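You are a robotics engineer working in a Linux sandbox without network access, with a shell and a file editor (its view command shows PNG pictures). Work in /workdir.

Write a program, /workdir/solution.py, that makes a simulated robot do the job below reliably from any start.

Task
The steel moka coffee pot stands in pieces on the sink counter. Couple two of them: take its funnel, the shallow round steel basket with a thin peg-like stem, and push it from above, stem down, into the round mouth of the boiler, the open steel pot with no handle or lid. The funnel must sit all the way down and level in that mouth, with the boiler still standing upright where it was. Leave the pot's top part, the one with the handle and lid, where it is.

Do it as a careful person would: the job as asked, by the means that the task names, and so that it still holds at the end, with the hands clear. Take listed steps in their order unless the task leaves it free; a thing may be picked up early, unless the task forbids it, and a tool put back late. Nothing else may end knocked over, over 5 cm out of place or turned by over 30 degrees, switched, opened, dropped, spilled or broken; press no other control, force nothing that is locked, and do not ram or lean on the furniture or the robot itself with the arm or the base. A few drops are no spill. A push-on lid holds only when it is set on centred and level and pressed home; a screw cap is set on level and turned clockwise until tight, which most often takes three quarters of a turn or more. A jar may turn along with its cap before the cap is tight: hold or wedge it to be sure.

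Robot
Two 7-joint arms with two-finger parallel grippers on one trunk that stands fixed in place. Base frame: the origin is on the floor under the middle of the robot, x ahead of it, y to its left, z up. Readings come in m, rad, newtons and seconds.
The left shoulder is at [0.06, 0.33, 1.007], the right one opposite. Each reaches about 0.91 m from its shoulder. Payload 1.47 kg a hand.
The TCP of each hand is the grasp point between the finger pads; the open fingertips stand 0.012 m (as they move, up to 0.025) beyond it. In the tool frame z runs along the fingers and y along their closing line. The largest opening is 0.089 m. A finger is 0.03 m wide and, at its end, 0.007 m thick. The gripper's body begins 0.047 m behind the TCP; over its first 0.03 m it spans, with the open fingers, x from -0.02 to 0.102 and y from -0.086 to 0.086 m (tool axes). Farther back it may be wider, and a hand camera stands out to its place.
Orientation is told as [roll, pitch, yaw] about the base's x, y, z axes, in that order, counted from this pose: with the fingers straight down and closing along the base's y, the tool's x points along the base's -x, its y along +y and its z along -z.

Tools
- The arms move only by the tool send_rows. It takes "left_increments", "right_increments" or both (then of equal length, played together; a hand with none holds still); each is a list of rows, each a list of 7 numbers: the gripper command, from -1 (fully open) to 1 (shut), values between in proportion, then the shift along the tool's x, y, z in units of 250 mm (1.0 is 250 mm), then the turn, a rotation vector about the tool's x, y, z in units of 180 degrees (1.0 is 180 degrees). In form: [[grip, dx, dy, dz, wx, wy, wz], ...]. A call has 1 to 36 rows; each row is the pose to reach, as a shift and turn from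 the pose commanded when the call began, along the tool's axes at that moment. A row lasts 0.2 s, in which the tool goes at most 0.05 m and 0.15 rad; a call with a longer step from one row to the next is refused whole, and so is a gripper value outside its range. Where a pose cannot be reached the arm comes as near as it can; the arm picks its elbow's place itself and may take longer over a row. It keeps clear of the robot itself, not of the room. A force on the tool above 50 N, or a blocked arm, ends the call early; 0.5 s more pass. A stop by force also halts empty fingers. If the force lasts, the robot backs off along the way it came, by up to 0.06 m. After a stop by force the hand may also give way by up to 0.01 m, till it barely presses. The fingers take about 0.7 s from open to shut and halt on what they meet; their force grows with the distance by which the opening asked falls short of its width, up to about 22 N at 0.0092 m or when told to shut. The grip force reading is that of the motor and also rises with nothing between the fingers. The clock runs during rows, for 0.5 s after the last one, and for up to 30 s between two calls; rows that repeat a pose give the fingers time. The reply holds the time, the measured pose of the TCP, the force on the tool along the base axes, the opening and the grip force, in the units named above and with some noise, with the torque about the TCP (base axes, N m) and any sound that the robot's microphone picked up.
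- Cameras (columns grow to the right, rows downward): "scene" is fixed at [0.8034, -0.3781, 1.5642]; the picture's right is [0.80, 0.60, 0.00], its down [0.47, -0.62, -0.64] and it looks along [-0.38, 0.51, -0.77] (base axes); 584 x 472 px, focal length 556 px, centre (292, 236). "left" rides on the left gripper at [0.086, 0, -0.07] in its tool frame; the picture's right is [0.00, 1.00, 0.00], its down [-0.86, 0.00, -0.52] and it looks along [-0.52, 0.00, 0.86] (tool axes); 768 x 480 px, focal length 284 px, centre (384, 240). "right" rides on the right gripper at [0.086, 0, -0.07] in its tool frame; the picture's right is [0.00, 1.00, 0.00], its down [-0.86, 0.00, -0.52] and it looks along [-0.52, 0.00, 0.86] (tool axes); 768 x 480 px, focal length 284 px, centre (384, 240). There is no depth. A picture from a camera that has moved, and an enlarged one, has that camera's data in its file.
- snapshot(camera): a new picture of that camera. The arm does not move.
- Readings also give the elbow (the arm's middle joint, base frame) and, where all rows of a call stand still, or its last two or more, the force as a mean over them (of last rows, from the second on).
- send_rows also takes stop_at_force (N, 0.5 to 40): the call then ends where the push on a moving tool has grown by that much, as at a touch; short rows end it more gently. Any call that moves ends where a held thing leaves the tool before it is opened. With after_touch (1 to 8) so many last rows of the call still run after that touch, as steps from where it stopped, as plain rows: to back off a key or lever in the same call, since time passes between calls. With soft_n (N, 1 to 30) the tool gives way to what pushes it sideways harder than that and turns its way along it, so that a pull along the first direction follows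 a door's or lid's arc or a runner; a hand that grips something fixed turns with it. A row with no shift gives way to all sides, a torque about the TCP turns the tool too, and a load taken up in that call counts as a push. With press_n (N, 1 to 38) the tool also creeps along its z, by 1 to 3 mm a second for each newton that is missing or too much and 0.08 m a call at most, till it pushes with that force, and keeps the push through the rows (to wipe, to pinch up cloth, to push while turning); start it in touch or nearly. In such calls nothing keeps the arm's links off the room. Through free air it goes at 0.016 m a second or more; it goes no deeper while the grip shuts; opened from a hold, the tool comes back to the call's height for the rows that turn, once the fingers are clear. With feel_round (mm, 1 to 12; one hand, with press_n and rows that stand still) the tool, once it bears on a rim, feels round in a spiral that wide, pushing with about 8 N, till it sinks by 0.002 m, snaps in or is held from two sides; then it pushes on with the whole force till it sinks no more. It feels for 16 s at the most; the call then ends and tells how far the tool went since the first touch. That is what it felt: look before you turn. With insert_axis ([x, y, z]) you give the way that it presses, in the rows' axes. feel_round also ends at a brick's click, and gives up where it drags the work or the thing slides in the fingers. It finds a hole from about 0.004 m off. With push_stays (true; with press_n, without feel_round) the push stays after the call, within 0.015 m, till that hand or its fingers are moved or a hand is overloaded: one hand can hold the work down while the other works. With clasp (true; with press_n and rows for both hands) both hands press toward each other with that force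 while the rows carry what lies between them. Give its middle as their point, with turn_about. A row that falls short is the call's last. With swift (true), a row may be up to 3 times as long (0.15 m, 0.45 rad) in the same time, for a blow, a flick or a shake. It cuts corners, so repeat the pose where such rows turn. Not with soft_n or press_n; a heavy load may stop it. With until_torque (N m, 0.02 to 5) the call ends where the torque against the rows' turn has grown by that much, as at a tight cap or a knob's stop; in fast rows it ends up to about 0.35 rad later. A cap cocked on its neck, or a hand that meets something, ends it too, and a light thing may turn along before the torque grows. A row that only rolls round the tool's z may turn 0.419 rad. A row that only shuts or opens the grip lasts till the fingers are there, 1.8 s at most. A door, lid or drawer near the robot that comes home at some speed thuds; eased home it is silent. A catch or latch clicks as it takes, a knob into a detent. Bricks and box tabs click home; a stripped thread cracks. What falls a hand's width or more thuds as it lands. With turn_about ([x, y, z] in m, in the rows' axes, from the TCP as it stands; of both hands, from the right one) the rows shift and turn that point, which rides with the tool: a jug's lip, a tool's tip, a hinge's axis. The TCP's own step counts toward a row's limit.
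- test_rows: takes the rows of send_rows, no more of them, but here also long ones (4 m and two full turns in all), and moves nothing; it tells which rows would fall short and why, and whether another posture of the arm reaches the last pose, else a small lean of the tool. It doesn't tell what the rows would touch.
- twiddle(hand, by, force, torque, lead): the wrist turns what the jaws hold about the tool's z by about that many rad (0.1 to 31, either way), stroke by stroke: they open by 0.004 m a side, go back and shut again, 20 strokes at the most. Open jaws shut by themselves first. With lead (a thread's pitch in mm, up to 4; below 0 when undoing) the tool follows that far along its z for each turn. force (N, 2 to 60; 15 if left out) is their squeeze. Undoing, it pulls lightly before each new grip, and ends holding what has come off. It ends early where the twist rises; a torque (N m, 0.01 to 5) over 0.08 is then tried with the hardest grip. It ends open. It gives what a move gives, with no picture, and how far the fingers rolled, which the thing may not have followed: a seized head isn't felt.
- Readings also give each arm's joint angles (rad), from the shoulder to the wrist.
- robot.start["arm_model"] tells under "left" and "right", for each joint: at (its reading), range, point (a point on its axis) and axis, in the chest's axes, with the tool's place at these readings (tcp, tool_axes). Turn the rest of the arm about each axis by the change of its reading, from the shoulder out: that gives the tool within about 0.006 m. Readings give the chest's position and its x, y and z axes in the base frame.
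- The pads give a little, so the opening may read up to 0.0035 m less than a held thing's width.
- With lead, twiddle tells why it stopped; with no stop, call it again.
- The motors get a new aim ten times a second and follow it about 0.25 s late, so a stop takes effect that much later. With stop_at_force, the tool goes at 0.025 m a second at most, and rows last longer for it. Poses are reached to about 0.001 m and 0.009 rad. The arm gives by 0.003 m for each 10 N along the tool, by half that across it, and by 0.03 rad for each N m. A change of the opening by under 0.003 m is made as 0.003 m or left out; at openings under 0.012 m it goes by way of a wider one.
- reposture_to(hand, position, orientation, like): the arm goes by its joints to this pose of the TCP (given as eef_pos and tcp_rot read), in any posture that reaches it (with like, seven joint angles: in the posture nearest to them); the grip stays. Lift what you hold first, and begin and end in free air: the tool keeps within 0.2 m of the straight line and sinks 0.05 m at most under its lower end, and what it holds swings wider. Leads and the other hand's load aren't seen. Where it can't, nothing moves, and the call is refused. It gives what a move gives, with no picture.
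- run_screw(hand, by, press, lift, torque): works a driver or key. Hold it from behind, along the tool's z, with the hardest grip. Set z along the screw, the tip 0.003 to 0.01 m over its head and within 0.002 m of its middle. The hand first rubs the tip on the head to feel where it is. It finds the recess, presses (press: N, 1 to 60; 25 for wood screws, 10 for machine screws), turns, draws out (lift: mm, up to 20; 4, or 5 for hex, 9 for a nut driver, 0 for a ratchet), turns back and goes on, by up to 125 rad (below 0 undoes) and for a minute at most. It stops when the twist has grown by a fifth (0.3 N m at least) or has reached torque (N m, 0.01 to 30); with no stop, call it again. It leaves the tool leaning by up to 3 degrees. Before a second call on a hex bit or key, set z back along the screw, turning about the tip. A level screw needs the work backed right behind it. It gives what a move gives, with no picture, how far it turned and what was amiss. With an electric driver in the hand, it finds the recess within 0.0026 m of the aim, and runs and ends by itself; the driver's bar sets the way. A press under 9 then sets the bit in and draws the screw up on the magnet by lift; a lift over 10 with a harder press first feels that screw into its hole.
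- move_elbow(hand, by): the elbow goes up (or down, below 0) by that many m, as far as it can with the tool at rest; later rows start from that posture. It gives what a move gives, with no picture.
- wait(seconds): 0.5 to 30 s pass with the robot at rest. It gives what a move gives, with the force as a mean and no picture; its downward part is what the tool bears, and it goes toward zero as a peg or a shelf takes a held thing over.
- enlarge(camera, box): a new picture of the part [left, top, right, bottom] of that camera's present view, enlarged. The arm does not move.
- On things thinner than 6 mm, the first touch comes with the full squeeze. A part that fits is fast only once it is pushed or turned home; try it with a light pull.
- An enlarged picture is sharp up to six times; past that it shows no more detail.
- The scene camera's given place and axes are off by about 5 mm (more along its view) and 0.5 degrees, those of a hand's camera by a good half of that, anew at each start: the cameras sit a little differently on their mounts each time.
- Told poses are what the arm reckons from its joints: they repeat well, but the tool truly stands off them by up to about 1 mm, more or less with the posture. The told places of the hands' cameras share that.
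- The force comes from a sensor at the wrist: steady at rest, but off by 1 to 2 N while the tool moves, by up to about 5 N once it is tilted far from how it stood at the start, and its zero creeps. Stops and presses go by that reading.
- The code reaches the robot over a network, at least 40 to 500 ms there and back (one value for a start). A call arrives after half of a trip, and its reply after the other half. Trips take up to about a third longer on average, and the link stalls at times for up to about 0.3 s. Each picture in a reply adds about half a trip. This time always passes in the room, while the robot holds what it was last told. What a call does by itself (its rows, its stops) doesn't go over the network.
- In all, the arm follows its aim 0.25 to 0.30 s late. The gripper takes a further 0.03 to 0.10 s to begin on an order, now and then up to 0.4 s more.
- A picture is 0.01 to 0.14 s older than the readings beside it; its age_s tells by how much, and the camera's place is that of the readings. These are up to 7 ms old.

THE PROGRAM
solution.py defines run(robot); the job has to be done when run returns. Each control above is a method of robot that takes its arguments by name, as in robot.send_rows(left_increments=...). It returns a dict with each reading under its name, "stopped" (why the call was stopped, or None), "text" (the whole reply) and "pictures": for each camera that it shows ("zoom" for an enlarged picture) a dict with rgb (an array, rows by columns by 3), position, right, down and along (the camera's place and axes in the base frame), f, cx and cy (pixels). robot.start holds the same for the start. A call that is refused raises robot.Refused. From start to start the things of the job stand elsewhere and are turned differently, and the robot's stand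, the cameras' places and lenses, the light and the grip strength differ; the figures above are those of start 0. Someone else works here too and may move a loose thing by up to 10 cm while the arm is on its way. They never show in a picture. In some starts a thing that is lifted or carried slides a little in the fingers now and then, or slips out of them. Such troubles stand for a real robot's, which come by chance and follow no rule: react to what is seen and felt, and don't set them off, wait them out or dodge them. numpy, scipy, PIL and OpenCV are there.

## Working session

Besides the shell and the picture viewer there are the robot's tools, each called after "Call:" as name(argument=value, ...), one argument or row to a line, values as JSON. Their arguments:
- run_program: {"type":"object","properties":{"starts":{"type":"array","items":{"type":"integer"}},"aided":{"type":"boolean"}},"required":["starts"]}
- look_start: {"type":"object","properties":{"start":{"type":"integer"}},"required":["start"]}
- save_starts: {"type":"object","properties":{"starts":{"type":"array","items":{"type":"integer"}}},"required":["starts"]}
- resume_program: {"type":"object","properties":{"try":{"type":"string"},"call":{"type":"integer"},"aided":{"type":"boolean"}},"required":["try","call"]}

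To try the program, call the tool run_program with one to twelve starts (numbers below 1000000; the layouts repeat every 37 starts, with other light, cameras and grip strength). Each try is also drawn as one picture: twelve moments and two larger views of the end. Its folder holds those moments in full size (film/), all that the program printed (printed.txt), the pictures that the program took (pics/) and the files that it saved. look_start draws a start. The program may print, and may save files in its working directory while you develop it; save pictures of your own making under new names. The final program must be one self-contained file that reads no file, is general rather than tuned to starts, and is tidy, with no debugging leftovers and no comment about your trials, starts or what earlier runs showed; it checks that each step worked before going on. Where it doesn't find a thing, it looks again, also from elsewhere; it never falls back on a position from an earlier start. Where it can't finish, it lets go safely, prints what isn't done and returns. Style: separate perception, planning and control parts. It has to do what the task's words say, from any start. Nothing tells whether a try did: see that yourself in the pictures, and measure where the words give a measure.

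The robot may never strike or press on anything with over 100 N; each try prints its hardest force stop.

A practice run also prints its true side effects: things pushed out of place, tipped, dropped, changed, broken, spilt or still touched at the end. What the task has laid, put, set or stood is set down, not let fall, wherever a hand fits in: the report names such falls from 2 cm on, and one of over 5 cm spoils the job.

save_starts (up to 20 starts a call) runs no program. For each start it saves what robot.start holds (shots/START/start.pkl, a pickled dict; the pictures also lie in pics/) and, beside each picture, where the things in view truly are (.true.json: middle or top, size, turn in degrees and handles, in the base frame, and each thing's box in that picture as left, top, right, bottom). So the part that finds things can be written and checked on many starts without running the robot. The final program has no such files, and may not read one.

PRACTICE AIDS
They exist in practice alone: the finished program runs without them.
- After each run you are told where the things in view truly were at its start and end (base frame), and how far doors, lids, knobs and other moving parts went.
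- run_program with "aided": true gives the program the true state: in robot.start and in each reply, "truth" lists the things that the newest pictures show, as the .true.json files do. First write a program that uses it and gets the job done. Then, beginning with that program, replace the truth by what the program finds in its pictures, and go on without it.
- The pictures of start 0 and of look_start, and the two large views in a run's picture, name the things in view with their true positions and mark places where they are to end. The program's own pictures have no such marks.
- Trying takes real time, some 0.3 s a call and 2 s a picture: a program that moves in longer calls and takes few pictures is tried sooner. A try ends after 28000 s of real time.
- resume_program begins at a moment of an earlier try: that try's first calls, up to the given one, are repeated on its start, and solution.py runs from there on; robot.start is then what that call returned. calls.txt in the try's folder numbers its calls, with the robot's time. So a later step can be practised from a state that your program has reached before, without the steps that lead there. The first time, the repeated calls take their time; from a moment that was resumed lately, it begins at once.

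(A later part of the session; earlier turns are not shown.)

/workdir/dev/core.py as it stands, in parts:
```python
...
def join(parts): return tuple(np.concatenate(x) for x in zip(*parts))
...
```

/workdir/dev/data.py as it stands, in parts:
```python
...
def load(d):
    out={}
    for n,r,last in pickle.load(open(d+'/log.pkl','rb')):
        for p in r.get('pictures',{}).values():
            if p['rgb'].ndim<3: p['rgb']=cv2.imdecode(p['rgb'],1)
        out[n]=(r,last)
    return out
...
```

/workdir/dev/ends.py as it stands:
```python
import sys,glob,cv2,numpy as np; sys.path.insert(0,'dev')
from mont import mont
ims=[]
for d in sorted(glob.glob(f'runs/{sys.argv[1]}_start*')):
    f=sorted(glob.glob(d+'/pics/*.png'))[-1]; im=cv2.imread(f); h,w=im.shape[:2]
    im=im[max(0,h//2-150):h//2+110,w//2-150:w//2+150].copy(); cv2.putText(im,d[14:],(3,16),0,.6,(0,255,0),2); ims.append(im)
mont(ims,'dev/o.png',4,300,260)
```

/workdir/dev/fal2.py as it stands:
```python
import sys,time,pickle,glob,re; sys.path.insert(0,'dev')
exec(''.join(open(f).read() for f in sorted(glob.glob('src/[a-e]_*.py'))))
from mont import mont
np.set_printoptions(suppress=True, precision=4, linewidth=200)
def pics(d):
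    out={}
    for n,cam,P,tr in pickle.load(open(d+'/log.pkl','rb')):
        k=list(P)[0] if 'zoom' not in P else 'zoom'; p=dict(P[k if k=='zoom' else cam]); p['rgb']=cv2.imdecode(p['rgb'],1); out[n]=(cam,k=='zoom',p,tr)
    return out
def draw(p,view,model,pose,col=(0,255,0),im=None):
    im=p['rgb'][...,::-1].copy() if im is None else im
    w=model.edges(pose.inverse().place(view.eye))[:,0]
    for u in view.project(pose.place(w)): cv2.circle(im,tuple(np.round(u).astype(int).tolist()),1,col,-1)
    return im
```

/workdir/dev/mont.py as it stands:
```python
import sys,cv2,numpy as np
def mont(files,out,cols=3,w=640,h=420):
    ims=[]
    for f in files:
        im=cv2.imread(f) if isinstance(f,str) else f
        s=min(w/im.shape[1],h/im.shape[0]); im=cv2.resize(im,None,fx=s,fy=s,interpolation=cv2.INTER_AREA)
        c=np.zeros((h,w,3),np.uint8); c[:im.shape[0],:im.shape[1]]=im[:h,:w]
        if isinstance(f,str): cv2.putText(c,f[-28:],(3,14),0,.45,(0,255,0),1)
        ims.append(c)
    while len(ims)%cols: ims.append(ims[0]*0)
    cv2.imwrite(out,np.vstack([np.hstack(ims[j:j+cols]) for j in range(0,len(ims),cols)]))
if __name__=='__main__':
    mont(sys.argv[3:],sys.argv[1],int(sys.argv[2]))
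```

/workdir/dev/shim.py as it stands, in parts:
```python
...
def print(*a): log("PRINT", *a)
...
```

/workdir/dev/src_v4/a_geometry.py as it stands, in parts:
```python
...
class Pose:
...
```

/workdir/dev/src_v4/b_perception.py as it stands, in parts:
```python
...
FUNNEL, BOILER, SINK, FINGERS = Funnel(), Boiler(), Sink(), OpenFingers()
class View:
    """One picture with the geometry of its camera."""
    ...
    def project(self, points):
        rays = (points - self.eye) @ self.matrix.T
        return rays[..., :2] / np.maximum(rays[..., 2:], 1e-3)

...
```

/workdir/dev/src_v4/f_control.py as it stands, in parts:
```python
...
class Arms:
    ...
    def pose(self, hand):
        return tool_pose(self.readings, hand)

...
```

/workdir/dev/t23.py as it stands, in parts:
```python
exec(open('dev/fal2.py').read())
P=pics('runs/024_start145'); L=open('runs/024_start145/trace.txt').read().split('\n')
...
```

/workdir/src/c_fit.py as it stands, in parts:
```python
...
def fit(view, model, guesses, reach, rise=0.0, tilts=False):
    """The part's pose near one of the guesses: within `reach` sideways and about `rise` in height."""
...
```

View /workdir/dev/o.png

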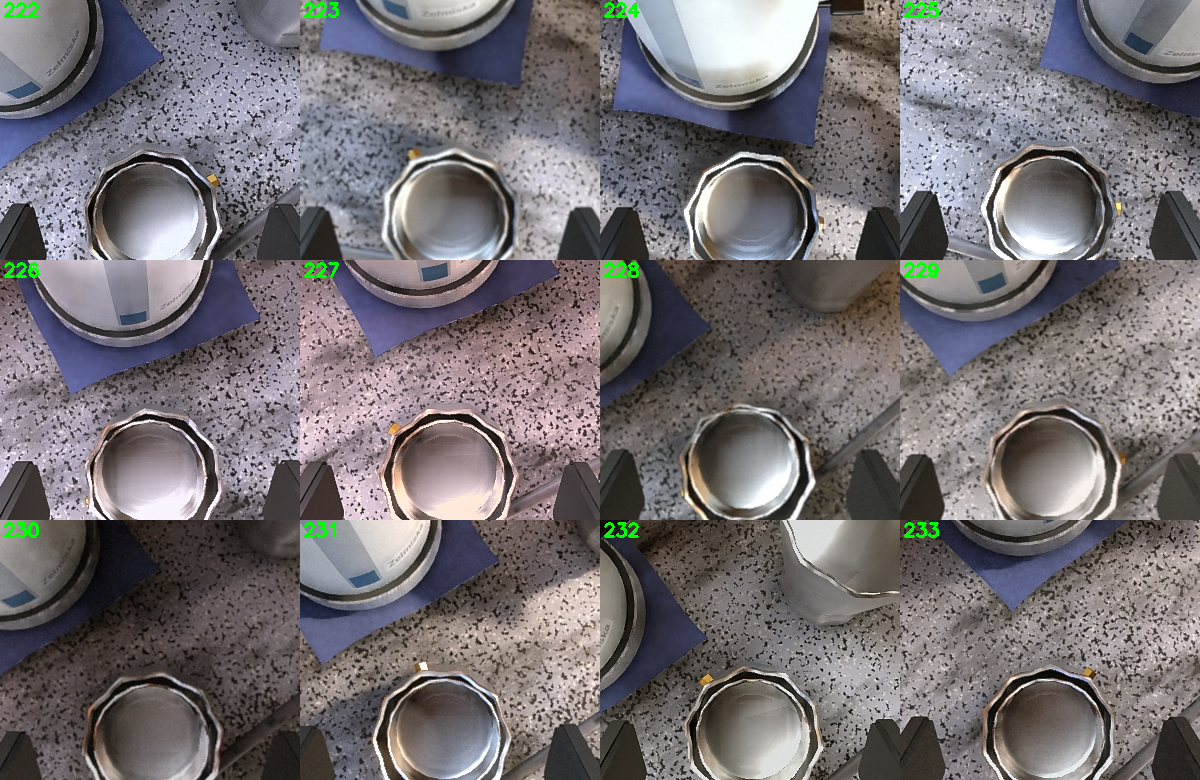

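View /workdir/runs/031_start228/film.png

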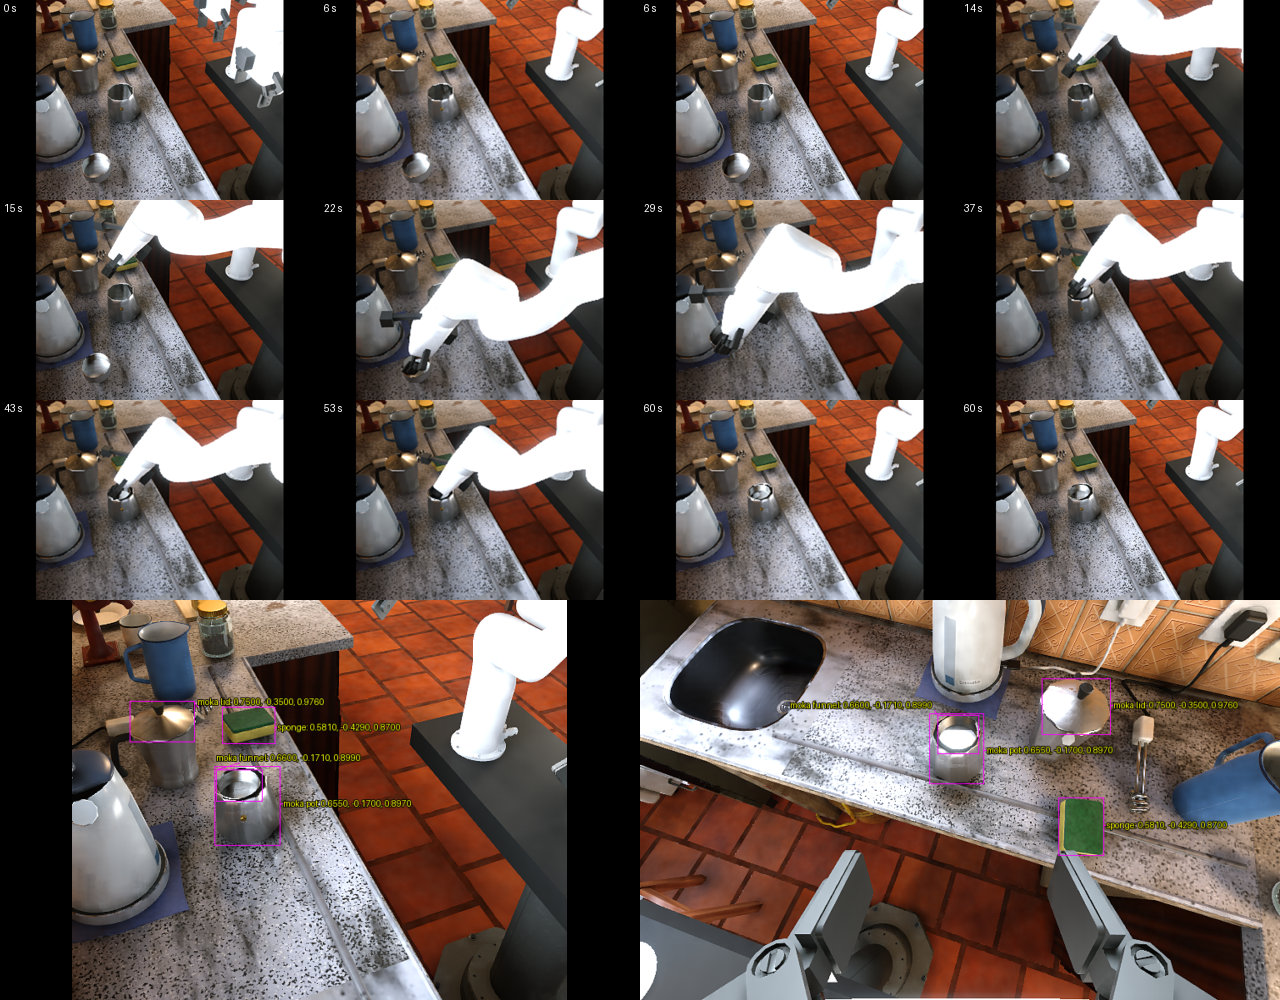

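Call:
run_program(
  starts=[234,235,236,237,238,239,240,241,242,243,244,245],
)

```text
start 234: the program ran to its end; ended at 72 s after 48 calls; force stops 0; side effects: none; picture: runs/032_start234/film.png
truly, at the start (base frame, m): moka funnel middle [0.665, 0.203, 0.893], turned 180.0 degrees; moka pot top [0.679, -0.103, 0.854], turned 40.0 degrees; sponge middle [0.581, -0.329, 0.87]; moka pot middle [0.679, -0.103, 0.895], turned 40.0 degrees; moka lid middle [0.75, -0.25, 0.976], turned to -0.0 degrees (shut 0.0, open 100.0)
truly, at the end (base frame, m): moka funnel middle [0.679, -0.103, 0.897], turned 164.0 degrees; sponge middle [0.581, -0.329, 0.87]; moka lid middle [0.75, -0.25, 0.976], turned to -0.0 degrees (shut 0.0, open 100.0); moka pot middle [0.679, -0.103, 0.895], turned 40.0 degrees; moka top middle [0.775, -0.25, 0.909], turned 0.0 degrees
truly, parts that move: moka lid turns from 0 (shut) to 100 (open) degrees: -0 at the start, -0 to -0 on the way, -0 at the end; kettle switch turns from 0 (shut) to 14 (open) degrees: 0 at the start, 0 to 0 on the way, 0 at the end; kettle lid turns from 0 (shut) to 82 (open) degrees: -0 at the start, -0 to -0 on the way, -0 at the end
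The funnel sits all the way down and level in the boiler.

start 235: the program ran to its end; ended at 65 s after 48 calls; force stops 0; side effects: none; picture: runs/032_start235/film.png
truly, at the start (base frame, m): moka funnel middle [0.771, 0.19, 0.893], turned -102.0 degrees; moka pot middle [0.685, -0.073, 0.895], turned -93.0 degrees; sponge middle [0.581, -0.379, 0.87]; moka lid middle [0.75, -0.3, 0.976], turned to -0.0 degrees (shut 0.0, open 100.0)
truly, at the end (base frame, m): moka funnel middle [0.688, -0.074, 0.897], turned -118.0 degrees; sponge middle [0.581, -0.379, 0.87]; moka lid middle [0.75, -0.3, 0.976], turned to -0.0 degrees (shut 0.0, open 100.0); moka pot middle [0.685, -0.073, 0.895], turned -93.0 degrees; moka top middle [0.775, -0.3, 0.909], turned 0.0 degrees
truly, parts that move: moka lid turns from 0 (shut) to 100 (open) degrees: -0 at the start, -0 to -0 on the way, -0 at the end; kettle lid turns from 0 (shut) to 82 (open) degrees: -0 at the start, -0 to -0 on the way, -0 at the end; kettle switch turns from 0 (shut) to 14 (open) degrees: 0 at the start, 0 to 0 on the way, 0 at the end; sink tap turns from 0 (shut) to 120 (open) degrees: 0 at the start, 0 to 0 on the way, 0 at the end
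The funnel sits all the way down and level in the boiler.

start 236: the program ran to its end; ended at 442 s after 188 calls; force stops 0; side effects: none; picture: runs/032_start236/film.png
truly, at the start (base frame, m): moka funnel middle [0.637, 0.124, 0.893], turned 153.0 degrees; moka pot top [0.451, -0.138, 0.854], turned -82.0 degrees; moka pot middle [0.451, -0.138, 0.895], turned -82.0 degrees; kettle lid middle [0.634, -0.128, 1.065], turned to -0.0 degrees (shut 0.0, open 82.0); moka lid middle [0.5, -0.35, 0.976], turned to -0.0 degrees (shut 0.0, open 100.0); electric kettle middle [0.639, -0.155, 0.966], turned -80.0 degrees; moka top middle [0.525, -0.35, 0.909], turned 0.0 degrees; sink tap middle [0.653, 0.41, 1.053], turned to 0.0 degrees (shut 0.0, open 120.0); kettle base middle [0.632, -0.124, 0.862], turned -80.0 degrees; blue cloth middle [0.63, -0.125, 0.851], its own corners [[0.527, -0.225, 0.851], [0.724, -0.23, 0.851], [0.73, -0.032, 0.853], [0.533, -0.026, 0.851]], 100% lying open; kettle switch middle [0.652, -0.227, 0.889], turned to 0.0 degrees (shut 0.0, open 14.0); sponge middle [0.331, -0.429, 0.87]; kettle base cord middle [0.709, -0.338, 0.876]
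truly, at the end (base frame, m): moka funnel middle [0.45, -0.142, 0.897], turned 106.0 degrees; moka lid middle [0.5, -0.35, 0.976], turned to -0.0 degrees (shut 0.0, open 100.0); kettle lid middle [0.634, -0.128, 1.065], turned to -0.0 degrees (shut 0.0, open 82.0); sink tap middle [0.653, 0.41, 1.053], turned to 0.0 degrees (shut 0.0, open 120.0); moka top middle [0.525, -0.35, 0.909], turned 0.0 degrees; moka pot middle [0.451, -0.138, 0.895], turned -82.0 degrees; electric kettle middle [0.639, -0.155, 0.966], turned -80.0 degrees; sponge middle [0.331, -0.429, 0.87]; kettle switch middle [0.652, -0.227, 0.889], turned to 0.0 degrees (shut 0.0, open 14.0); kettle base plug middle [0.738, -0.41, 1.0], turned -90.0 degrees; kettle base middle [0.632, -0.124, 0.862], turned -80.0 degrees; blue cloth middle [0.63, -0.125, 0.851], its own corners [[0.527, -0.225, 0.851], [0.724, -0.23, 0.851], [0.73, -0.032, 0.853], [0.533, -0.026, 0.851]], 100% lying open; immersion heater middle [0.498, -0.53, 0.867], turned 180.0 degrees; kettle base cord middle [0.709, -0.338, 0.876]
truly, parts that move: kettle lid turns from 0 (shut) to 82 (open) degrees: -0 at the start, -0 to -0 on the way, -0 at the end; moka lid turns from 0 (shut) to 100 (open) degrees: -0 at the start, -0 to -0 on the way, -0 at the end; sink tap turns from 0 (shut) to 120 (open) degrees: 0 at the start, 0 to 0 on the way, 0 at the end; kettle switch turns from 0 (shut) to 14 (open) degrees: 0 at the start, 0 to 0 on the way, 0 at the end
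Looking again, as a move was stopped: stopped in row 5 (left hand): the held thing left the tool; the commanded pose is now the measured one.
Looking again, as a move was stopped: stopped in row 6 (left hand): the held thing left the tool; the commanded pose is now the measured one.
The funnel sits all the way down and level in the boiler.

start 237: the program ran to its end; ended at 84 s after 48 calls; force stops 0; side effects: none; picture: runs/032_start237/film.png
truly, at the start (base frame, m): moka funnel middle [0.739, 0.016, 0.893], turned 3.0 degrees; moka pot middle [0.579, -0.024, 0.895], turned -17.0 degrees; moka lid middle [0.65, -0.4, 0.976], turned to -0.0 degrees (shut 0.0, open 100.0); kettle lid middle [0.784, -0.178, 1.065], turned to -0.0 degrees (shut 0.0, open 82.0); sponge middle [0.481, -0.479, 0.87]
truly, at the end (base frame, m): moka funnel middle [0.579, -0.025, 0.897], turned -4.0 degrees; moka lid middle [0.65, -0.4, 0.976], turned to -0.0 degrees (shut 0.0, open 100.0); kettle lid middle [0.784, -0.178, 1.065], turned to -0.0 degrees (shut 0.0, open 82.0); sponge middle [0.481, -0.479, 0.87]; moka top middle [0.675, -0.4, 0.909], turned 0.0 degrees; moka pot middle [0.579, -0.024, 0.895], turned -17.0 degrees; sink tap middle [0.803, 0.36, 1.053], turned to 0.0 degrees (shut 0.0, open 120.0); electric kettle middle [0.789, -0.205, 0.966], turned -80.0 degrees
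truly, parts that move: moka lid turns from 0 (shut) to 100 (open) degrees: -0 at the start, -0 to -0 on the way, -0 at the end; kettle lid turns from 0 (shut) to 82 (open) degrees: -0 at the start, -0 to -0 on the way, -0 at the end; sink tap turns from 0 (shut) to 120 (open) degrees: 0 at the start, 0 to 0 on the way, 0 at the end; kettle switch turns from 0 (shut) to 14 (open) degrees: 0 at the start, 0 to 0 on the way, 0 at the end
The funnel sits all the way down and level in the boiler.

start 238: the program ran to its end; ended at 74 s after 48 calls; force stops 0; side effects: none; picture: runs/032_start238/film.png
truly, at the start (base frame, m): moka funnel middle [0.588, 0.049, 0.893], turned 154.0 degrees; moka pot middle [0.606, -0.112, 0.895], turned -116.0 degrees
truly, at the end (base frame, m): moka funnel middle [0.606, -0.11, 0.897], turned 143.0 degrees; moka lid middle [0.7, -0.4, 0.976], turned to -0.0 degrees (shut 0.0, open 100.0); moka pot middle [0.606, -0.112, 0.895], turned -116.0 degrees; sponge middle [0.531, -0.479, 0.87]; kettle lid middle [0.834, -0.178, 1.065], turned to -0.0 degrees (shut 0.0, open 82.0); moka top middle [0.725, -0.4, 0.909], turned 0.0 degrees
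truly, parts that move: moka lid turns from 0 (shut) to 100 (open) degrees: -0 at the start, -0 to -0 on the way, -0 at the end; kettle lid turns from 0 (shut) to 82 (open) degrees: -0 at the start, -0 to -0 on the way, -0 at the end; kettle switch turns from 0 (shut) to 14 (open) degrees: 0 at the start, 0 to 0 on the way, 0 at the end; sink tap turns from 0 (shut) to 120 (open) degrees: 0 at the start, 0 to 0 on the way, 0 at the end
The funnel sits all the way down and level in the boiler.

start 239: the program ran to its end; ended at 123 s after 81 calls; force stops 0; side effects: none; picture: runs/032_start239/film.png
truly, at the start (base frame, m): moka funnel middle [0.776, 0.085, 0.893], turned -87.0 degrees; sponge middle [0.581, -0.379, 0.87]; moka pot middle [0.683, -0.101, 0.895], turned 18.0 degrees; moka lid middle [0.75, -0.3, 0.976], turned to -0.0 degrees (shut 0.0, open 100.0)
truly, at the end (base frame, m): moka funnel middle [0.683, -0.1, 0.897], turned -84.0 degrees; sponge middle [0.581, -0.379, 0.87]; moka lid middle [0.75, -0.3, 0.976], turned to -0.0 degrees (shut 0.0, open 100.0); moka pot middle [0.683, -0.101, 0.895], turned 18.0 degrees; moka top middle [0.775, -0.3, 0.909], turned 0.0 degrees
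truly, parts that move: moka lid turns from 0 (shut) to 100 (open) degrees: -0 at the start, -0 to -0 on the way, -0 at the end; kettle lid turns from 0 (shut) to 82 (open) degrees: -0 at the start, -0 to -0 on the way, -0 at the end; kettle switch turns from 0 (shut) to 14 (open) degrees: 0 at the start, 0 to 0 on the way, 0 at the end
Looking again, as a move was stopped: stopped in row 4 (left hand): the held thing left the tool; the commanded pose is now the measured one.
The funnel sits all the way down and level in the boiler.

start 240: the program ran to its end; ended at 71 s after 48 calls; force stops 0; side effects: none; picture: runs/032_start240/film.png
truly, at the start (base frame, m): moka funnel middle [0.766, 0.193, 0.893], turned 169.0 degrees; moka pot middle [0.661, -0.108, 0.895], turned -172.0 degrees; sponge middle [0.581, -0.329, 0.87]; moka lid middle [0.75, -0.25, 0.976], turned to -0.0 degrees (shut 0.0, open 100.0)
truly, at the end (base frame, m): moka funnel middle [0.66, -0.108, 0.897], turned 149.0 degrees; sponge middle [0.581, -0.329, 0.87]; moka lid middle [0.75, -0.25, 0.976], turned to -0.0 degrees (shut 0.0, open 100.0); moka pot middle [0.661, -0.108, 0.895], turned -172.0 degrees; moka top middle [0.775, -0.25, 0.909], turned 0.0 degrees
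truly, parts that move: moka lid turns from 0 (shut) to 100 (open) degrees: -0 at the start, -0 to -0 on the way, -0 at the end; kettle lid turns from 0 (shut) to 82 (open) degrees: -0 at the start, -0 to -0 on the way, -0 at the end; kettle switch turns from 0 (shut) to 14 (open) degrees: 0 at the start, 0 to 0 on the way, 0 at the end
The funnel sits all the way down and level in the boiler.

start 241: the program ran to its end; ended at 74 s after 48 calls; force stops 0; side effects: none; picture: runs/032_start241/film.png
truly, at the start (base frame, m): moka funnel middle [0.66, 0.069, 0.893], turned 5.0 degrees; moka pot top [0.693, -0.107, 0.854], turned -154.0 degrees; front right burner knob middle [0.446, 0.985, 0.785], turned to 0.0 degrees (shut 0.0, open 160.0); sponge middle [0.581, -0.379, 0.87]; burner cap middle [0.585, 1.05, 0.877], turned -90.0 degrees; moka pot middle [0.693, -0.107, 0.895], turned -154.0 degrees
truly, at the end (base frame, m): moka funnel middle [0.694, -0.107, 0.897], turned -2.0 degrees; moka pot top [0.693, -0.107, 0.854], turned -154.0 degrees; sponge middle [0.581, -0.379, 0.87]; moka lid middle [0.75, -0.3, 0.976], turned to -0.0 degrees (shut 0.0, open 100.0); moka pot middle [0.693, -0.107, 0.895], turned -154.0 degrees; moka top middle [0.775, -0.3, 0.909], turned 0.0 degrees
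truly, parts that move: front right burner knob turns from 0 (shut) to 160 (open) degrees: 0 at the start, 0 to 0 on the way, 0 at the end; moka lid turns from 0 (shut) to 100 (open) degrees: -0 at the start, -0 to -0 on the way, -0 at the end; kettle lid turns from 0 (shut) to 82 (open) degrees: -0 at the start, -0 to -0 on the way, -0 at the end; kettle switch turns from 0 (shut) to 14 (open) degrees: 0 at the start, 0 to 0 on the way, 0 at the end
The funnel sits all the way down and level in the boiler.

start 242: the program ran to its end; ended at 69 s after 47 calls; force stops 0; side effects: none; picture: runs/032_start242/film.png
truly, at the start (base frame, m): moka funnel middle [0.668, -0.034, 0.893], turned -69.0 degrees; moka pot top [0.762, -0.298, 0.854], turned -179.0 degrees; sponge middle [0.631, -0.529, 0.87]; moka pot middle [0.762, -0.298, 0.895], turned -179.0 degrees
truly, at the end (base frame, m): moka funnel middle [0.763, -0.297, 0.897], turned -100.0 degrees; moka pot top [0.762, -0.298, 0.854], turned -179.0 degrees
truly, parts that move: moka lid turns from 0 (shut) to 100 (open) degrees: -0 at the start, -0 to -0 on the way, -0 at the end; kettle lid turns from 0 (shut) to 82 (open) degrees: -0 at the start, -0 to -0 on the way, -0 at the end; kettle switch turns from 0 (shut) to 14 (open) degrees: 0 at the start, 0 to 0 on the way, 0 at the end; sink tap turns from 0 (shut) to 120 (open) degrees: 0 at the start, 0 to 0 on the way, 0 at the end
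The funnel sits all the way down and level in the boiler.

start 243: the program ran to its end; ended at 264 s after 144 calls; force stops 0; side effects: none; picture: runs/032_start243/film.png
truly, at the start (base frame, m): moka funnel middle [0.85, 0.102, 0.893], turned -89.0 degrees; moka pot middle [0.617, -0.216, 0.895], turned 22.0 degrees; sponge middle [0.531, -0.479, 0.87]; moka lid middle [0.7, -0.4, 0.976], turned to -0.0 degrees (shut 0.0, open 100.0); moka top middle [0.725, -0.4, 0.909], turned 0.0 degrees; burner cap middle [0.535, 0.95, 0.877], turned -90.0 degrees; copper kettle lid middle [0.75, 0.945, 1.027], turned 30.0 degrees; front right burner knob middle [0.396, 0.885, 0.785], turned to 0.0 degrees (shut 0.0, open 160.0); copper kettle middle [0.737, 0.937, 1.001], turned 30.0 degrees; right pan support middle [0.647, 0.953, 0.877], turned -90.0 degrees; kettle lid middle [0.834, -0.178, 1.065], turned to -0.0 degrees (shut 0.0, open 82.0)
truly, at the end (base frame, m): moka funnel middle [0.617, -0.216, 0.897], turned -165.0 degrees; moka pot middle [0.617, -0.216, 0.895], turned 22.0 degrees; moka lid middle [0.7, -0.4, 0.976], turned to -0.0 degrees (shut 0.0, open 100.0); sponge middle [0.531, -0.479, 0.87]; kettle lid middle [0.834, -0.179, 1.065], turned to -0.0 degrees (shut 0.0, open 82.0); moka top middle [0.725, -0.4, 0.909], turned 0.0 degrees
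truly, parts that move: moka lid turns from 0 (shut) to 100 (open) degrees: -0 at the start, -0 to -0 on the way, -0 at the end; front right burner knob turns from 0 (shut) to 160 (open) degrees: 0 at the start, 0 to 0 on the way, 0 at the end; kettle lid turns from 0 (shut) to 82 (open) degrees: -0 at the start, -0 to -0 on the way, -0 at the end; kettle switch turns from 0 (shut) to 14 (open) degrees: 0 at the start, 0 to 0 on the way, 0 at the end; sink tap turns from 0 (shut) to 120 (open) degrees: 0 at the start, 0 to 0 on the way, 0 at the end
Looking again, as a move was stopped: stopped in row 5 (left hand): the held thing left the tool; the commanded pose is now the measured one.
Looking again, as a move was stopped: stopped in row 6 (right hand): the held thing left the tool; the commanded pose is now the measured one.
The funnel sits all the way down and level in the boiler.

start 244: the program ran to its end; ended at 66 s after 47 calls; force stops 0; side effects: none; picture: runs/032_start244/film.png
truly, at the start (base frame, m): moka funnel middle [0.677, 0.159, 0.893], turned -141.0 degrees
truly, at the end (base frame, m): moka funnel middle [0.733, -0.19, 0.897], turned -176.0 degrees; moka pot top [0.733, -0.19, 0.854], turned -30.0 degrees; sponge middle [0.631, -0.429, 0.87]; moka pot middle [0.733, -0.19, 0.895], turned -30.0 degrees; moka lid middle [0.8, -0.35, 0.976], turned to -0.0 degrees (shut 0.0, open 100.0)
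truly, parts that move: moka lid turns from 0 (shut) to 100 (open) degrees: -0 at the start, -0 to -0 on the way, -0 at the end; kettle lid turns from 0 (shut) to 82 (open) degrees: -0 at the start, -0 to -0 on the way, -0 at the end; kettle switch turns from 0 (shut) to 14 (open) degrees: 0 at the start, 0 to 0 on the way, 0 at the end; sink tap turns from 0 (shut) to 120 (open) degrees: 0 at the start, 0 to 0 on the way, 0 at the end
The funnel sits all the way down and level in the boiler.

start 245: the program ran to its end; ended at 87 s after 48 calls; force stops 0; side effects: none; picture: runs/032_start245/film.png
truly, at the start (base frame, m): moka funnel middle [0.642, 0.052, 0.893], turned 1.0 degrees; moka pot top [0.682, -0.117, 0.854], turned 155.0 degrees; sponge middle [0.581, -0.379, 0.87]; moka pot middle [0.682, -0.117, 0.895], turned 155.0 degrees; moka lid middle [0.75, -0.3, 0.976], turned to -0.0 degrees (shut 0.0, open 100.0)
truly, at the end (base frame, m): moka funnel middle [0.682, -0.115, 0.897], turned -6.0 degrees; moka pot top [0.682, -0.117, 0.854], turned 155.0 degrees; sponge middle [0.581, -0.379, 0.87]; moka lid middle [0.75, -0.3, 0.976], turned to -0.0 degrees (shut 0.0, open 100.0); moka pot middle [0.682, -0.117, 0.895], turned 155.0 degrees; moka top middle [0.775, -0.3, 0.909], turned 0.0 degrees
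truly, parts that move: moka lid turns from 0 (shut) to 100 (open) degrees: -0 at the start, -0 to -0 on the way, -0 at the end; kettle switch turns from 0 (shut) to 14 (open) degrees: 0 at the start, 0 to 0 on the way, 0 at the end
The funnel sits all the way down and level in the boiler.
```

```bash
cd /workdir; python dev/ends.py 032; cp dev/o.png dev/ends032.png
```

```text
(no output)
```

Call:
run_program(
  starts=[246,247,248,249,250,251,252,253,254,255,256,257],
)

```text
start 246: the program ran to its end; ended at 58 s after 47 calls; force stops 0; side effects: none; picture: runs/033_start246/film.png
truly, at the start (base frame, m): moka funnel middle [0.699, 0.032, 0.893], turned -113.0 degrees; moka pot top [0.737, -0.151, 0.854], turned -123.0 degrees; moka pot middle [0.737, -0.151, 0.895], turned -123.0 degrees; sponge middle [0.631, -0.479, 0.87]; moka lid middle [0.8, -0.4, 0.976], turned to -0.0 degrees (shut 0.0, open 100.0)
truly, at the end (base frame, m): moka funnel middle [0.738, -0.151, 0.897], turned -139.0 degrees; moka pot top [0.737, -0.151, 0.854], turned -122.0 degrees; sponge middle [0.631, -0.479, 0.87]; moka pot middle [0.737, -0.151, 0.895], turned -122.0 degrees
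truly, parts that move: moka lid turns from 0 (shut) to 100 (open) degrees: -0 at the start, -0 to -0 on the way, -0 at the end; kettle lid turns from 0 (shut) to 82 (open) degrees: -0 at the start, -0 to -0 on the way, -0 at the end; kettle switch turns from 0 (shut) to 14 (open) degrees: 0 at the start, 0 to 0 on the way, 0 at the end; sink tap turns from 0 (shut) to 120 (open) degrees: 0 at the start, 0 to 0 on the way, 0 at the end
The funnel sits all the way down and level in the boiler.

start 247: the program ran to its end; ended at 74 s after 48 calls; force stops 0; side effects: none; picture: runs/033_start247/film.png
truly, at the start (base frame, m): moka funnel middle [0.734, 0.011, 0.893], turned -85.0 degrees; moka pot middle [0.647, -0.134, 0.895], turned -13.0 degrees; sponge middle [0.531, -0.479, 0.87]
truly, at the end (base frame, m): moka funnel middle [0.647, -0.133, 0.897], turned -97.0 degrees; moka lid middle [0.7, -0.4, 0.976], turned to -0.0 degrees (shut 0.0, open 100.0); moka pot middle [0.647, -0.134, 0.895], turned -13.0 degrees; sponge middle [0.531, -0.479, 0.87]; moka top middle [0.725, -0.4, 0.909], turned 0.0 degrees; kettle lid middle [0.834, -0.178, 1.065], turned to -0.0 degrees (shut 0.0, open 82.0)
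truly, parts that move: moka lid turns from 0 (shut) to 100 (open) degrees: -0 at the start, -0 to -0 on the way, -0 at the end; kettle lid turns from 0 (shut) to 82 (open) degrees: -0 at the start, -0 to -0 on the way, -0 at the end; kettle switch turns from 0 (shut) to 14 (open) degrees: 0 at the start, 0 to 0 on the way, 0 at the end
The funnel sits all the way down and level in the boiler.

start 248: the program ran to its end; ended at 61 s after 48 calls; force stops 0; side effects: none; picture: runs/033_start248/film.png
truly, at the start (base frame, m): moka funnel middle [0.708, 0.238, 0.893], turned 41.0 degrees; moka pot middle [0.708, 0.045, 0.895], turned -72.0 degrees; sponge middle [0.631, -0.329, 0.87]
truly, at the end (base frame, m): moka funnel middle [0.709, 0.045, 0.897], turned 39.0 degrees; sponge middle [0.631, -0.329, 0.87]; moka lid middle [0.8, -0.25, 0.976], turned to -0.0 degrees (shut 0.0, open 100.0)
truly, parts that move: moka lid turns from 0 (shut) to 100 (open) degrees: -0 at the start, -0 to -0 on the way, -0 at the end; kettle switch turns from 0 (shut) to 14 (open) degrees: 0 at the start, 0 to 0 on the way, 0 at the end
The funnel sits all the way down and level in the boiler.

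start 249: the program ran to its end; ended at 117 s after 82 calls; force stops 0; side effects: none; picture: runs/033_start249/film.png
truly, at the start (base frame, m): moka funnel middle [0.673, 0.112, 0.893], turned 15.0 degrees; moka pot middle [0.702, -0.072, 0.895], turned 104.0 degrees
truly, at the end (base frame, m): moka funnel middle [0.704, -0.074, 0.897], turned -1.0 degrees; moka lid middle [0.75, -0.4, 0.976], turned to -0.0 degrees (shut 0.0, open 100.0); sponge middle [0.581, -0.479, 0.87]; moka pot middle [0.702, -0.072, 0.895], turned 105.0 degrees
truly, parts that move: moka lid turns from 0 (shut) to 100 (open) degrees: -0 at the start, -0 to -0 on the way, -0 at the end; kettle lid turns from 0 (shut) to 82 (open) degrees: -0 at the start, -0 to -0 on the way, -0 at the end; kettle switch turns from 0 (shut) to 14 (open) degrees: 0 at the start, 0 to 0 on the way, 0 at the end; sink tap turns from 0 (shut) to 120 (open) degrees: 0 at the start, 0 to 0 on the way, 0 at the end
Looking again, as a move was stopped: stopped in row 5 (left hand): the held thing left the tool; the commanded pose is now the measured one.
The funnel sits all the way down and level in the boiler.

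start 250: the program ran to its end; ended at 148 s after 81 calls; force stops 0; side effects: none; picture: runs/033_start250/film.png
truly, at the start (base frame, m): moka funnel middle [0.733, 0.108, 0.893], turned 41.0 degrees; moka pot middle [0.6, -0.073, 0.895], turned 70.0 degrees; kettle lid middle [0.784, -0.178, 1.065], turned to -0.0 degrees (shut 0.0, open 82.0); moka lid middle [0.65, -0.4, 0.976], turned to -0.0 degrees (shut 0.0, open 100.0)
truly, at the end (base frame, m): moka funnel middle [0.6, -0.073, 0.897], turned 43.0 degrees; moka lid middle [0.65, -0.4, 0.976], turned to -0.0 degrees (shut 0.0, open 100.0); kettle lid middle [0.784, -0.178, 1.065], turned to -0.0 degrees (shut 0.0, open 82.0); sponge middle [0.481, -0.479, 0.87]; moka pot middle [0.6, -0.073, 0.895], turned 70.0 degrees; moka top middle [0.675, -0.4, 0.909], turned 0.0 degrees; electric kettle middle [0.789, -0.205, 0.966], turned -80.0 degrees
truly, parts that move: kettle lid turns from 0 (shut) to 82 (open) degrees: -0 at the start, -0 to -0 on the way, -0 at the end; moka lid turns from 0 (shut) to 100 (open) degrees: -0 at the start, -0 to -0 on the way, -0 at the end; sink tap turns from 0 (shut) to 120 (open) degrees: 0 at the start, 0 to 0 on the way, 0 at the end; kettle switch turns from 0 (shut) to 14 (open) degrees: 0 at the start, 0 to 0 on the way, 0 at the end
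Looking again, as a move was stopped: stopped in row 6 (left hand): the held thing left the tool; the commanded pose is now the measured one.
The funnel sits all the way down and level in the boiler.

start 251: the program ran to its end; ended at 59 s after 48 calls; force stops 0; side effects: none; picture: runs/033_start251/film.png
truly, at the start (base frame, m): moka funnel middle [0.737, 0.108, 0.893], turned 170.0 degrees; moka pot top [0.629, -0.06, 0.854], turned 95.0 degrees; moka pot middle [0.629, -0.06, 0.895], turned 95.0 degrees; sponge middle [0.531, -0.429, 0.87]; moka lid middle [0.7, -0.35, 0.976], turned to -0.0 degrees (shut 0.0, open 100.0)
truly, at the end (base frame, m): moka funnel middle [0.632, -0.058, 0.897], turned 153.0 degrees; moka lid middle [0.7, -0.35, 0.976], turned to -0.0 degrees (shut 0.0, open 100.0); sponge middle [0.531, -0.429, 0.87]; moka pot middle [0.629, -0.06, 0.895], turned 95.0 degrees; moka top middle [0.725, -0.35, 0.909], turned 0.0 degrees; kettle lid middle [0.834, -0.128, 1.065], turned to -0.0 degrees (shut 0.0, open 82.0)
truly, parts that move: moka lid turns from 0 (shut) to 100 (open) degrees: -0 at the start, -0 to -0 on the way, -0 at the end; kettle lid turns from 0 (shut) to 82 (open) degrees: -0 at the start, -0 to -0 on the way, -0 at the end; kettle switch turns from 0 (shut) to 14 (open) degrees: 0 at the start, 0 to 0 on the way, 0 at the end
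The funnel sits all the way down and level in the boiler.

start 252: the program ran to its end; ended at 62 s after 48 calls; force stops 0; side effects: none; picture: runs/033_start252/film.png
truly, at the start (base frame, m): moka funnel middle [0.595, 0.02, 0.893], turned -70.0 degrees; kettle lid middle [0.634, -0.228, 1.065], turned to -0.0 degrees (shut 0.0, open 82.0); moka pot middle [0.432, -0.042, 0.895], turned 163.0 degrees; electric kettle middle [0.639, -0.255, 0.966], turned -80.0 degrees; moka lid middle [0.5, -0.45, 0.976], turned to -0.0 degrees (shut 0.0, open 100.0); kettle base middle [0.632, -0.224, 0.862], turned -80.0 degrees; blue cloth middle [0.63, -0.225, 0.851], its own corners [[0.527, -0.325, 0.851], [0.724, -0.33, 0.851], [0.73, -0.132, 0.853], [0.533, -0.126, 0.851]], 100% lying open; moka top middle [0.525, -0.45, 0.909], turned 0.0 degrees; kettle switch middle [0.652, -0.327, 0.889], turned to 0.0 degrees (shut 0.0, open 14.0); sink tap middle [0.653, 0.31, 1.053], turned to 0.0 degrees (shut 0.0, open 120.0); sponge middle [0.331, -0.529, 0.87]; kettle base cord middle [0.709, -0.438, 0.876]
truly, at the end (base frame, m): moka funnel middle [0.432, -0.042, 0.897], turned -83.0 degrees; kettle lid middle [0.634, -0.228, 1.065], turned to -0.0 degrees (shut 0.0, open 82.0); sink tap middle [0.653, 0.31, 1.053], turned to 0.0 degrees (shut 0.0, open 120.0); moka lid middle [0.5, -0.45, 0.976], turned to -0.0 degrees (shut 0.0, open 100.0); electric kettle middle [0.639, -0.255, 0.966], turned -80.0 degrees; moka top middle [0.525, -0.45, 0.909], turned 0.0 degrees; moka pot middle [0.432, -0.042, 0.895], turned 163.0 degrees; kettle switch middle [0.652, -0.327, 0.889], turned to 0.0 degrees (shut 0.0, open 14.0); kettle base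 middle [0.632, -0.224, 0.862], turned -80.0 degrees; blue cloth middle [0.63, -0.225, 0.851], its own corners [[0.527, -0.325, 0.851], [0.724, -0.33, 0.851], [0.73, -0.132, 0.853], [0.533, -0.126, 0.851]], 100% lying open; sponge middle [0.331, -0.529, 0.87]; kettle base plug middle [0.738, -0.51, 1.0], turned -90.0 degrees
truly, parts that move: kettle lid turns from 0 (shut) to 82 (open) degrees: -0 at the start, -0 to -0 on the way, -0 at the end; moka lid turns from 0 (shut) to 100 (open) degrees: -0 at the start, -0 to -0 on the way, -0 at the end; kettle switch turns from 0 (shut) to 14 (open) degrees: 0 at the start, 0 to 0 on the way, 0 at the end; sink tap turns from 0 (shut) to 120 (open) degrees: 0 at the start, 0 to 0 on the way, 0 at the end
The funnel sits all the way down and level in the boiler.

start 253: the program ran to its end; ended at 65 s after 48 calls; force stops 0; side effects: none; picture: runs/033_start253/film.png
truly, at the start (base frame, m): moka funnel middle [0.727, 0.167, 0.893], turned 29.0 degrees; sponge middle [0.531, -0.329, 0.87]; moka lid middle [0.7, -0.25, 0.976], turned to -0.0 degrees (shut 0.0, open 100.0); moka pot middle [0.639, -0.039, 0.895], turned 156.0 degrees; moka top middle [0.725, -0.25, 0.909], turned 0.0 degrees; immersion heater middle [0.698, -0.43, 0.867], turned 180.0 degrees; kettle lid middle [0.834, -0.028, 1.065], turned to -0.0 degrees (shut 0.0, open 82.0)
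truly, at the end (base frame, m): moka funnel middle [0.639, -0.038, 0.897], turned 11.0 degrees; sponge middle [0.531, -0.329, 0.87]; moka lid middle [0.7, -0.25, 0.976], turned to -0.0 degrees (shut 0.0, open 100.0); moka top middle [0.725, -0.25, 0.909], turned 0.0 degrees; moka pot middle [0.639, -0.039, 0.895], turned 156.0 degrees
truly, parts that move: moka lid turns from 0 (shut) to 100 (open) degrees: -0 at the start, -0 to -0 on the way, -0 at the end; kettle lid turns from 0 (shut) to 82 (open) degrees: -0 at the start, -0 to -0 on the way, -0 at the end; kettle switch turns from 0 (shut) to 14 (open) degrees: 0 at the start, 0 to 0 on the way, 0 at the end
The funnel sits all the way down and level in the boiler.

start 254: the program ran to its end; ended at 172 s after 93 calls; force stops 0; side effects: none; picture: runs/033_start254/film.png
truly, at the start (base frame, m): moka funnel middle [0.851, 0.096, 0.893], turned -114.0 degrees; moka pot top [0.654, -0.182, 0.856], turned 91.0 degrees; moka pot middle [0.655, -0.182, 0.897], turned 91.0 degrees; sponge middle [0.581, -0.429, 0.87]
truly, at the end (base frame, m): moka funnel middle [0.659, -0.181, 0.899], turned -115.0 degrees; moka pot middle [0.656, -0.182, 0.897], turned 91.0 degrees; sponge middle [0.581, -0.429, 0.87]; moka lid middle [0.75, -0.35, 0.976], turned to -0.0 degrees (shut 0.0, open 100.0)
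truly, parts that move: moka lid turns from 0 (shut) to 100 (open) degrees: -0 at the start, -0 to -0 on the way, -0 at the end; kettle lid turns from 0 (shut) to 82 (open) degrees: -0 at the start, -0 to -0 on the way, -0 at the end; kettle switch turns from 0 (shut) to 14 (open) degrees: 0 at the start, 0 to 0 on the way, 0 at the end; sink tap turns from 0 (shut) to 120 (open) degrees: 0 at the start, 0 to 0 on the way, 0 at the end
Looking again, as a move was stopped: stopped in row 5 (left hand): the held thing left the tool; the commanded pose is now the measured one.
The funnel sits all the way down and level in the boiler.

start 255: the program ran to its end; ended at 132 s after 86 calls; force stops 0; side effects: none; picture: runs/033_start255/film.png
truly, at the start (base frame, m): moka funnel middle [0.771, 0.055, 0.893], turned 103.0 degrees; moka pot top [0.667, -0.294, 0.854], turned 18.0 degrees; moka pot middle [0.667, -0.294, 0.895], turned 18.0 degrees
truly, at the end (base frame, m): moka funnel middle [0.669, -0.295, 0.897], turned 71.0 degrees; moka pot top [0.667, -0.294, 0.854], turned 18.0 degrees; moka pot middle [0.667, -0.294, 0.895], turned 18.0 degrees; moka lid middle [0.75, -0.45, 0.976], turned to -0.0 degrees (shut 0.0, open 100.0); sponge middle [0.581, -0.529, 0.87]
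truly, parts that move: moka lid turns from 0 (shut) to 100 (open) degrees: -0 at the start, -0 to -0 on the way, -0 at the end; kettle lid turns from 0 (shut) to 82 (open) degrees: -0 at the start, -0 to -0 on the way, -0 at the end; kettle switch turns from 0 (shut) to 14 (open) degrees: 0 at the start, 0 to 0 on the way, 0 at the end; sink tap turns from 0 (shut) to 120 (open) degrees: 0 at the start, 0 to 0 on the way, 0 at the end
Looking again, as a move was stopped: stopped in row 5 (right hand): the held thing left the tool; the commanded pose is now the measured one.
The funnel sits all the way down and level in the boiler.

start 256: the program ran to its end; ended at 226 s after 117 calls; force stops 0; side effects: none; picture: runs/033_start256/film.png
truly, at the start (base frame, m): moka funnel middle [0.758, 0.088, 0.893], turned 20.0 degrees; moka pot top [0.748, -0.3, 0.854], turned 82.0 degrees; moka pot middle [0.748, -0.3, 0.895], turned 82.0 degrees; front right burner knob middle [0.496, 0.835, 0.785], turned to 0.0 degrees (shut 0.0, open 160.0); sponge middle [0.631, -0.529, 0.87]
truly, at the end (base frame, m): moka funnel middle [0.749, -0.301, 0.897], turned -110.0 degrees; moka pot top [0.748, -0.3, 0.854], turned 82.0 degrees; moka pot middle [0.748, -0.3, 0.895], turned 82.0 degrees
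truly, parts that move: front right burner knob turns from 0 (shut) to 160 (open) degrees: 0 at the start, 0 to 0 on the way, 0 at the end; moka lid turns from 0 (shut) to 100 (open) degrees: -0 at the start, -0 to -0 on the way, -0 at the end; kettle lid turns from 0 (shut) to 82 (open) degrees: -0 at the start, -0 to -0 on the way, -0 at the end; kettle switch turns from 0 (shut) to 14 (open) degrees: 0 at the start, 0 to 0 on the way, 0 at the end; sink tap turns from 0 (shut) to 120 (open) degrees: 0 at the start, 0 to 0 on the way, 0 at the end
Looking again, as a move was stopped: stopped in row 5 (right hand): the held thing left the tool; the commanded pose is now the measured one.
The funnel sits all the way down and level in the boiler.

start 257: the program ran to its end; ended at 59 s after 48 calls; force stops 0; side effects: none; picture: runs/033_start257/film.png
truly, at the start (base frame, m): moka funnel middle [0.77, 0.211, 0.893], turned 15.0 degrees; moka pot middle [0.707, 0.058, 0.895], turned -137.0 degrees; sponge middle [0.631, -0.379, 0.87]
truly, at the end (base frame, m): moka funnel middle [0.707, 0.058, 0.897], turned 2.0 degrees; sponge middle [0.631, -0.379, 0.87]; moka lid middle [0.8, -0.3, 0.976], turned to -0.0 degrees (shut 0.0, open 100.0)
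truly, parts that move: moka lid turns from 0 (shut) to 100 (open) degrees: -0 at the start, -0 to -0 on the way, -0 at the end; kettle switch turns from 0 (shut) to 14 (open) degrees: 0 at the start, 0 to 0 on the way, 0 at the end
The funnel sits all the way down and level in the boiler.
```

```bash
cd /workdir; cat > dev/tilts.py <<'E'
exec(open('dev/fal2.py').read())
import json
ims=[]; out=[]
for d in sorted(sum([glob.glob(f'runs/{r}_start*') for r in sys.argv[1:]],[])):
    f=sorted(glob.glob(d+'/pics/*.png'))[-1]; p=json.load(open(f[:-4]+'.json')); p=p.get('camera',p) if isinstance(p.get('camera'),dict) else p
    im=cv2.imread(f); p['rgb']=im[...,::-1].copy(); v=View('left',p,np.zeros(3))
    ray=np.linalg.inv(v.matrix)@[384,290,1]; g=v.eye+ray*(.94-v.eye[2])/ray[2]
    b=fit(v,BOILER,[Pose(g,np.eye(3))],.025,.004); u=fit(v,FUNNEL,[b.pose],.006,0,True)
    out.append(f"{d[14:]}: {np.degrees(u.pose.tilt):.1f}deg s{u.score:.2f}")
    c=v.project(b.pose.at).astype(int); im=im[c[1]-90:c[1]+90,c[0]-100:c[0]+100].copy(); cv2.putText(im,d[14:],(3,16),0,.6,(0,255,0),2); ims.append(im)
print(' | '.join(out)); mont(ims[-24:],'dev/o.png',6,200,180)
E
python dev/tilts.py 031 032 033
```

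```text
222: 0.7deg s0.91 | 223: 1.1deg s0.81 | 224: 1.3deg s0.81 | 225: 1.0deg s0.85 | 226: 0.3deg s0.78 | 227: 0.6deg s0.78 | 228: 0.5deg s0.83 | 229: 0.3deg s0.85 | 230: 1.5deg s0.80 | 231: 0.9deg s0.92 | 232: 0.9deg s0.87 | 233: 1.1deg s0.84 | 234: 0.9deg s0.84 | 235: 0.8deg s0.84 | 236: 1.0deg s0.78 | 237: 0.9deg s0.86 | 238: 1.3deg s0.80 | 239: 0.6deg s0.82 | 240: 1.0deg s0.89 | 241: 1.1deg s0.87 | 242: 0.2deg s0.84 | 243: 0.7deg s0.81 | 244: 1.0deg s0.83 | 245: 0.9deg s0.74 | 246: 1.2deg s0.85 | 247: 10.4deg s0.54 | 248: 0.3deg s0.88 | 249: 2.1deg s0.82 | 250: 1.2deg s0.74 | 251: 0.6deg s0.78 | 252: 0.8deg s0.86 | 253: 1.1deg s0.76 | 254: 0.9deg s0.82 | 255: 0.5deg s0.81 | 256: 0.6deg s0.88 | 257: 1.1deg s0.79
```

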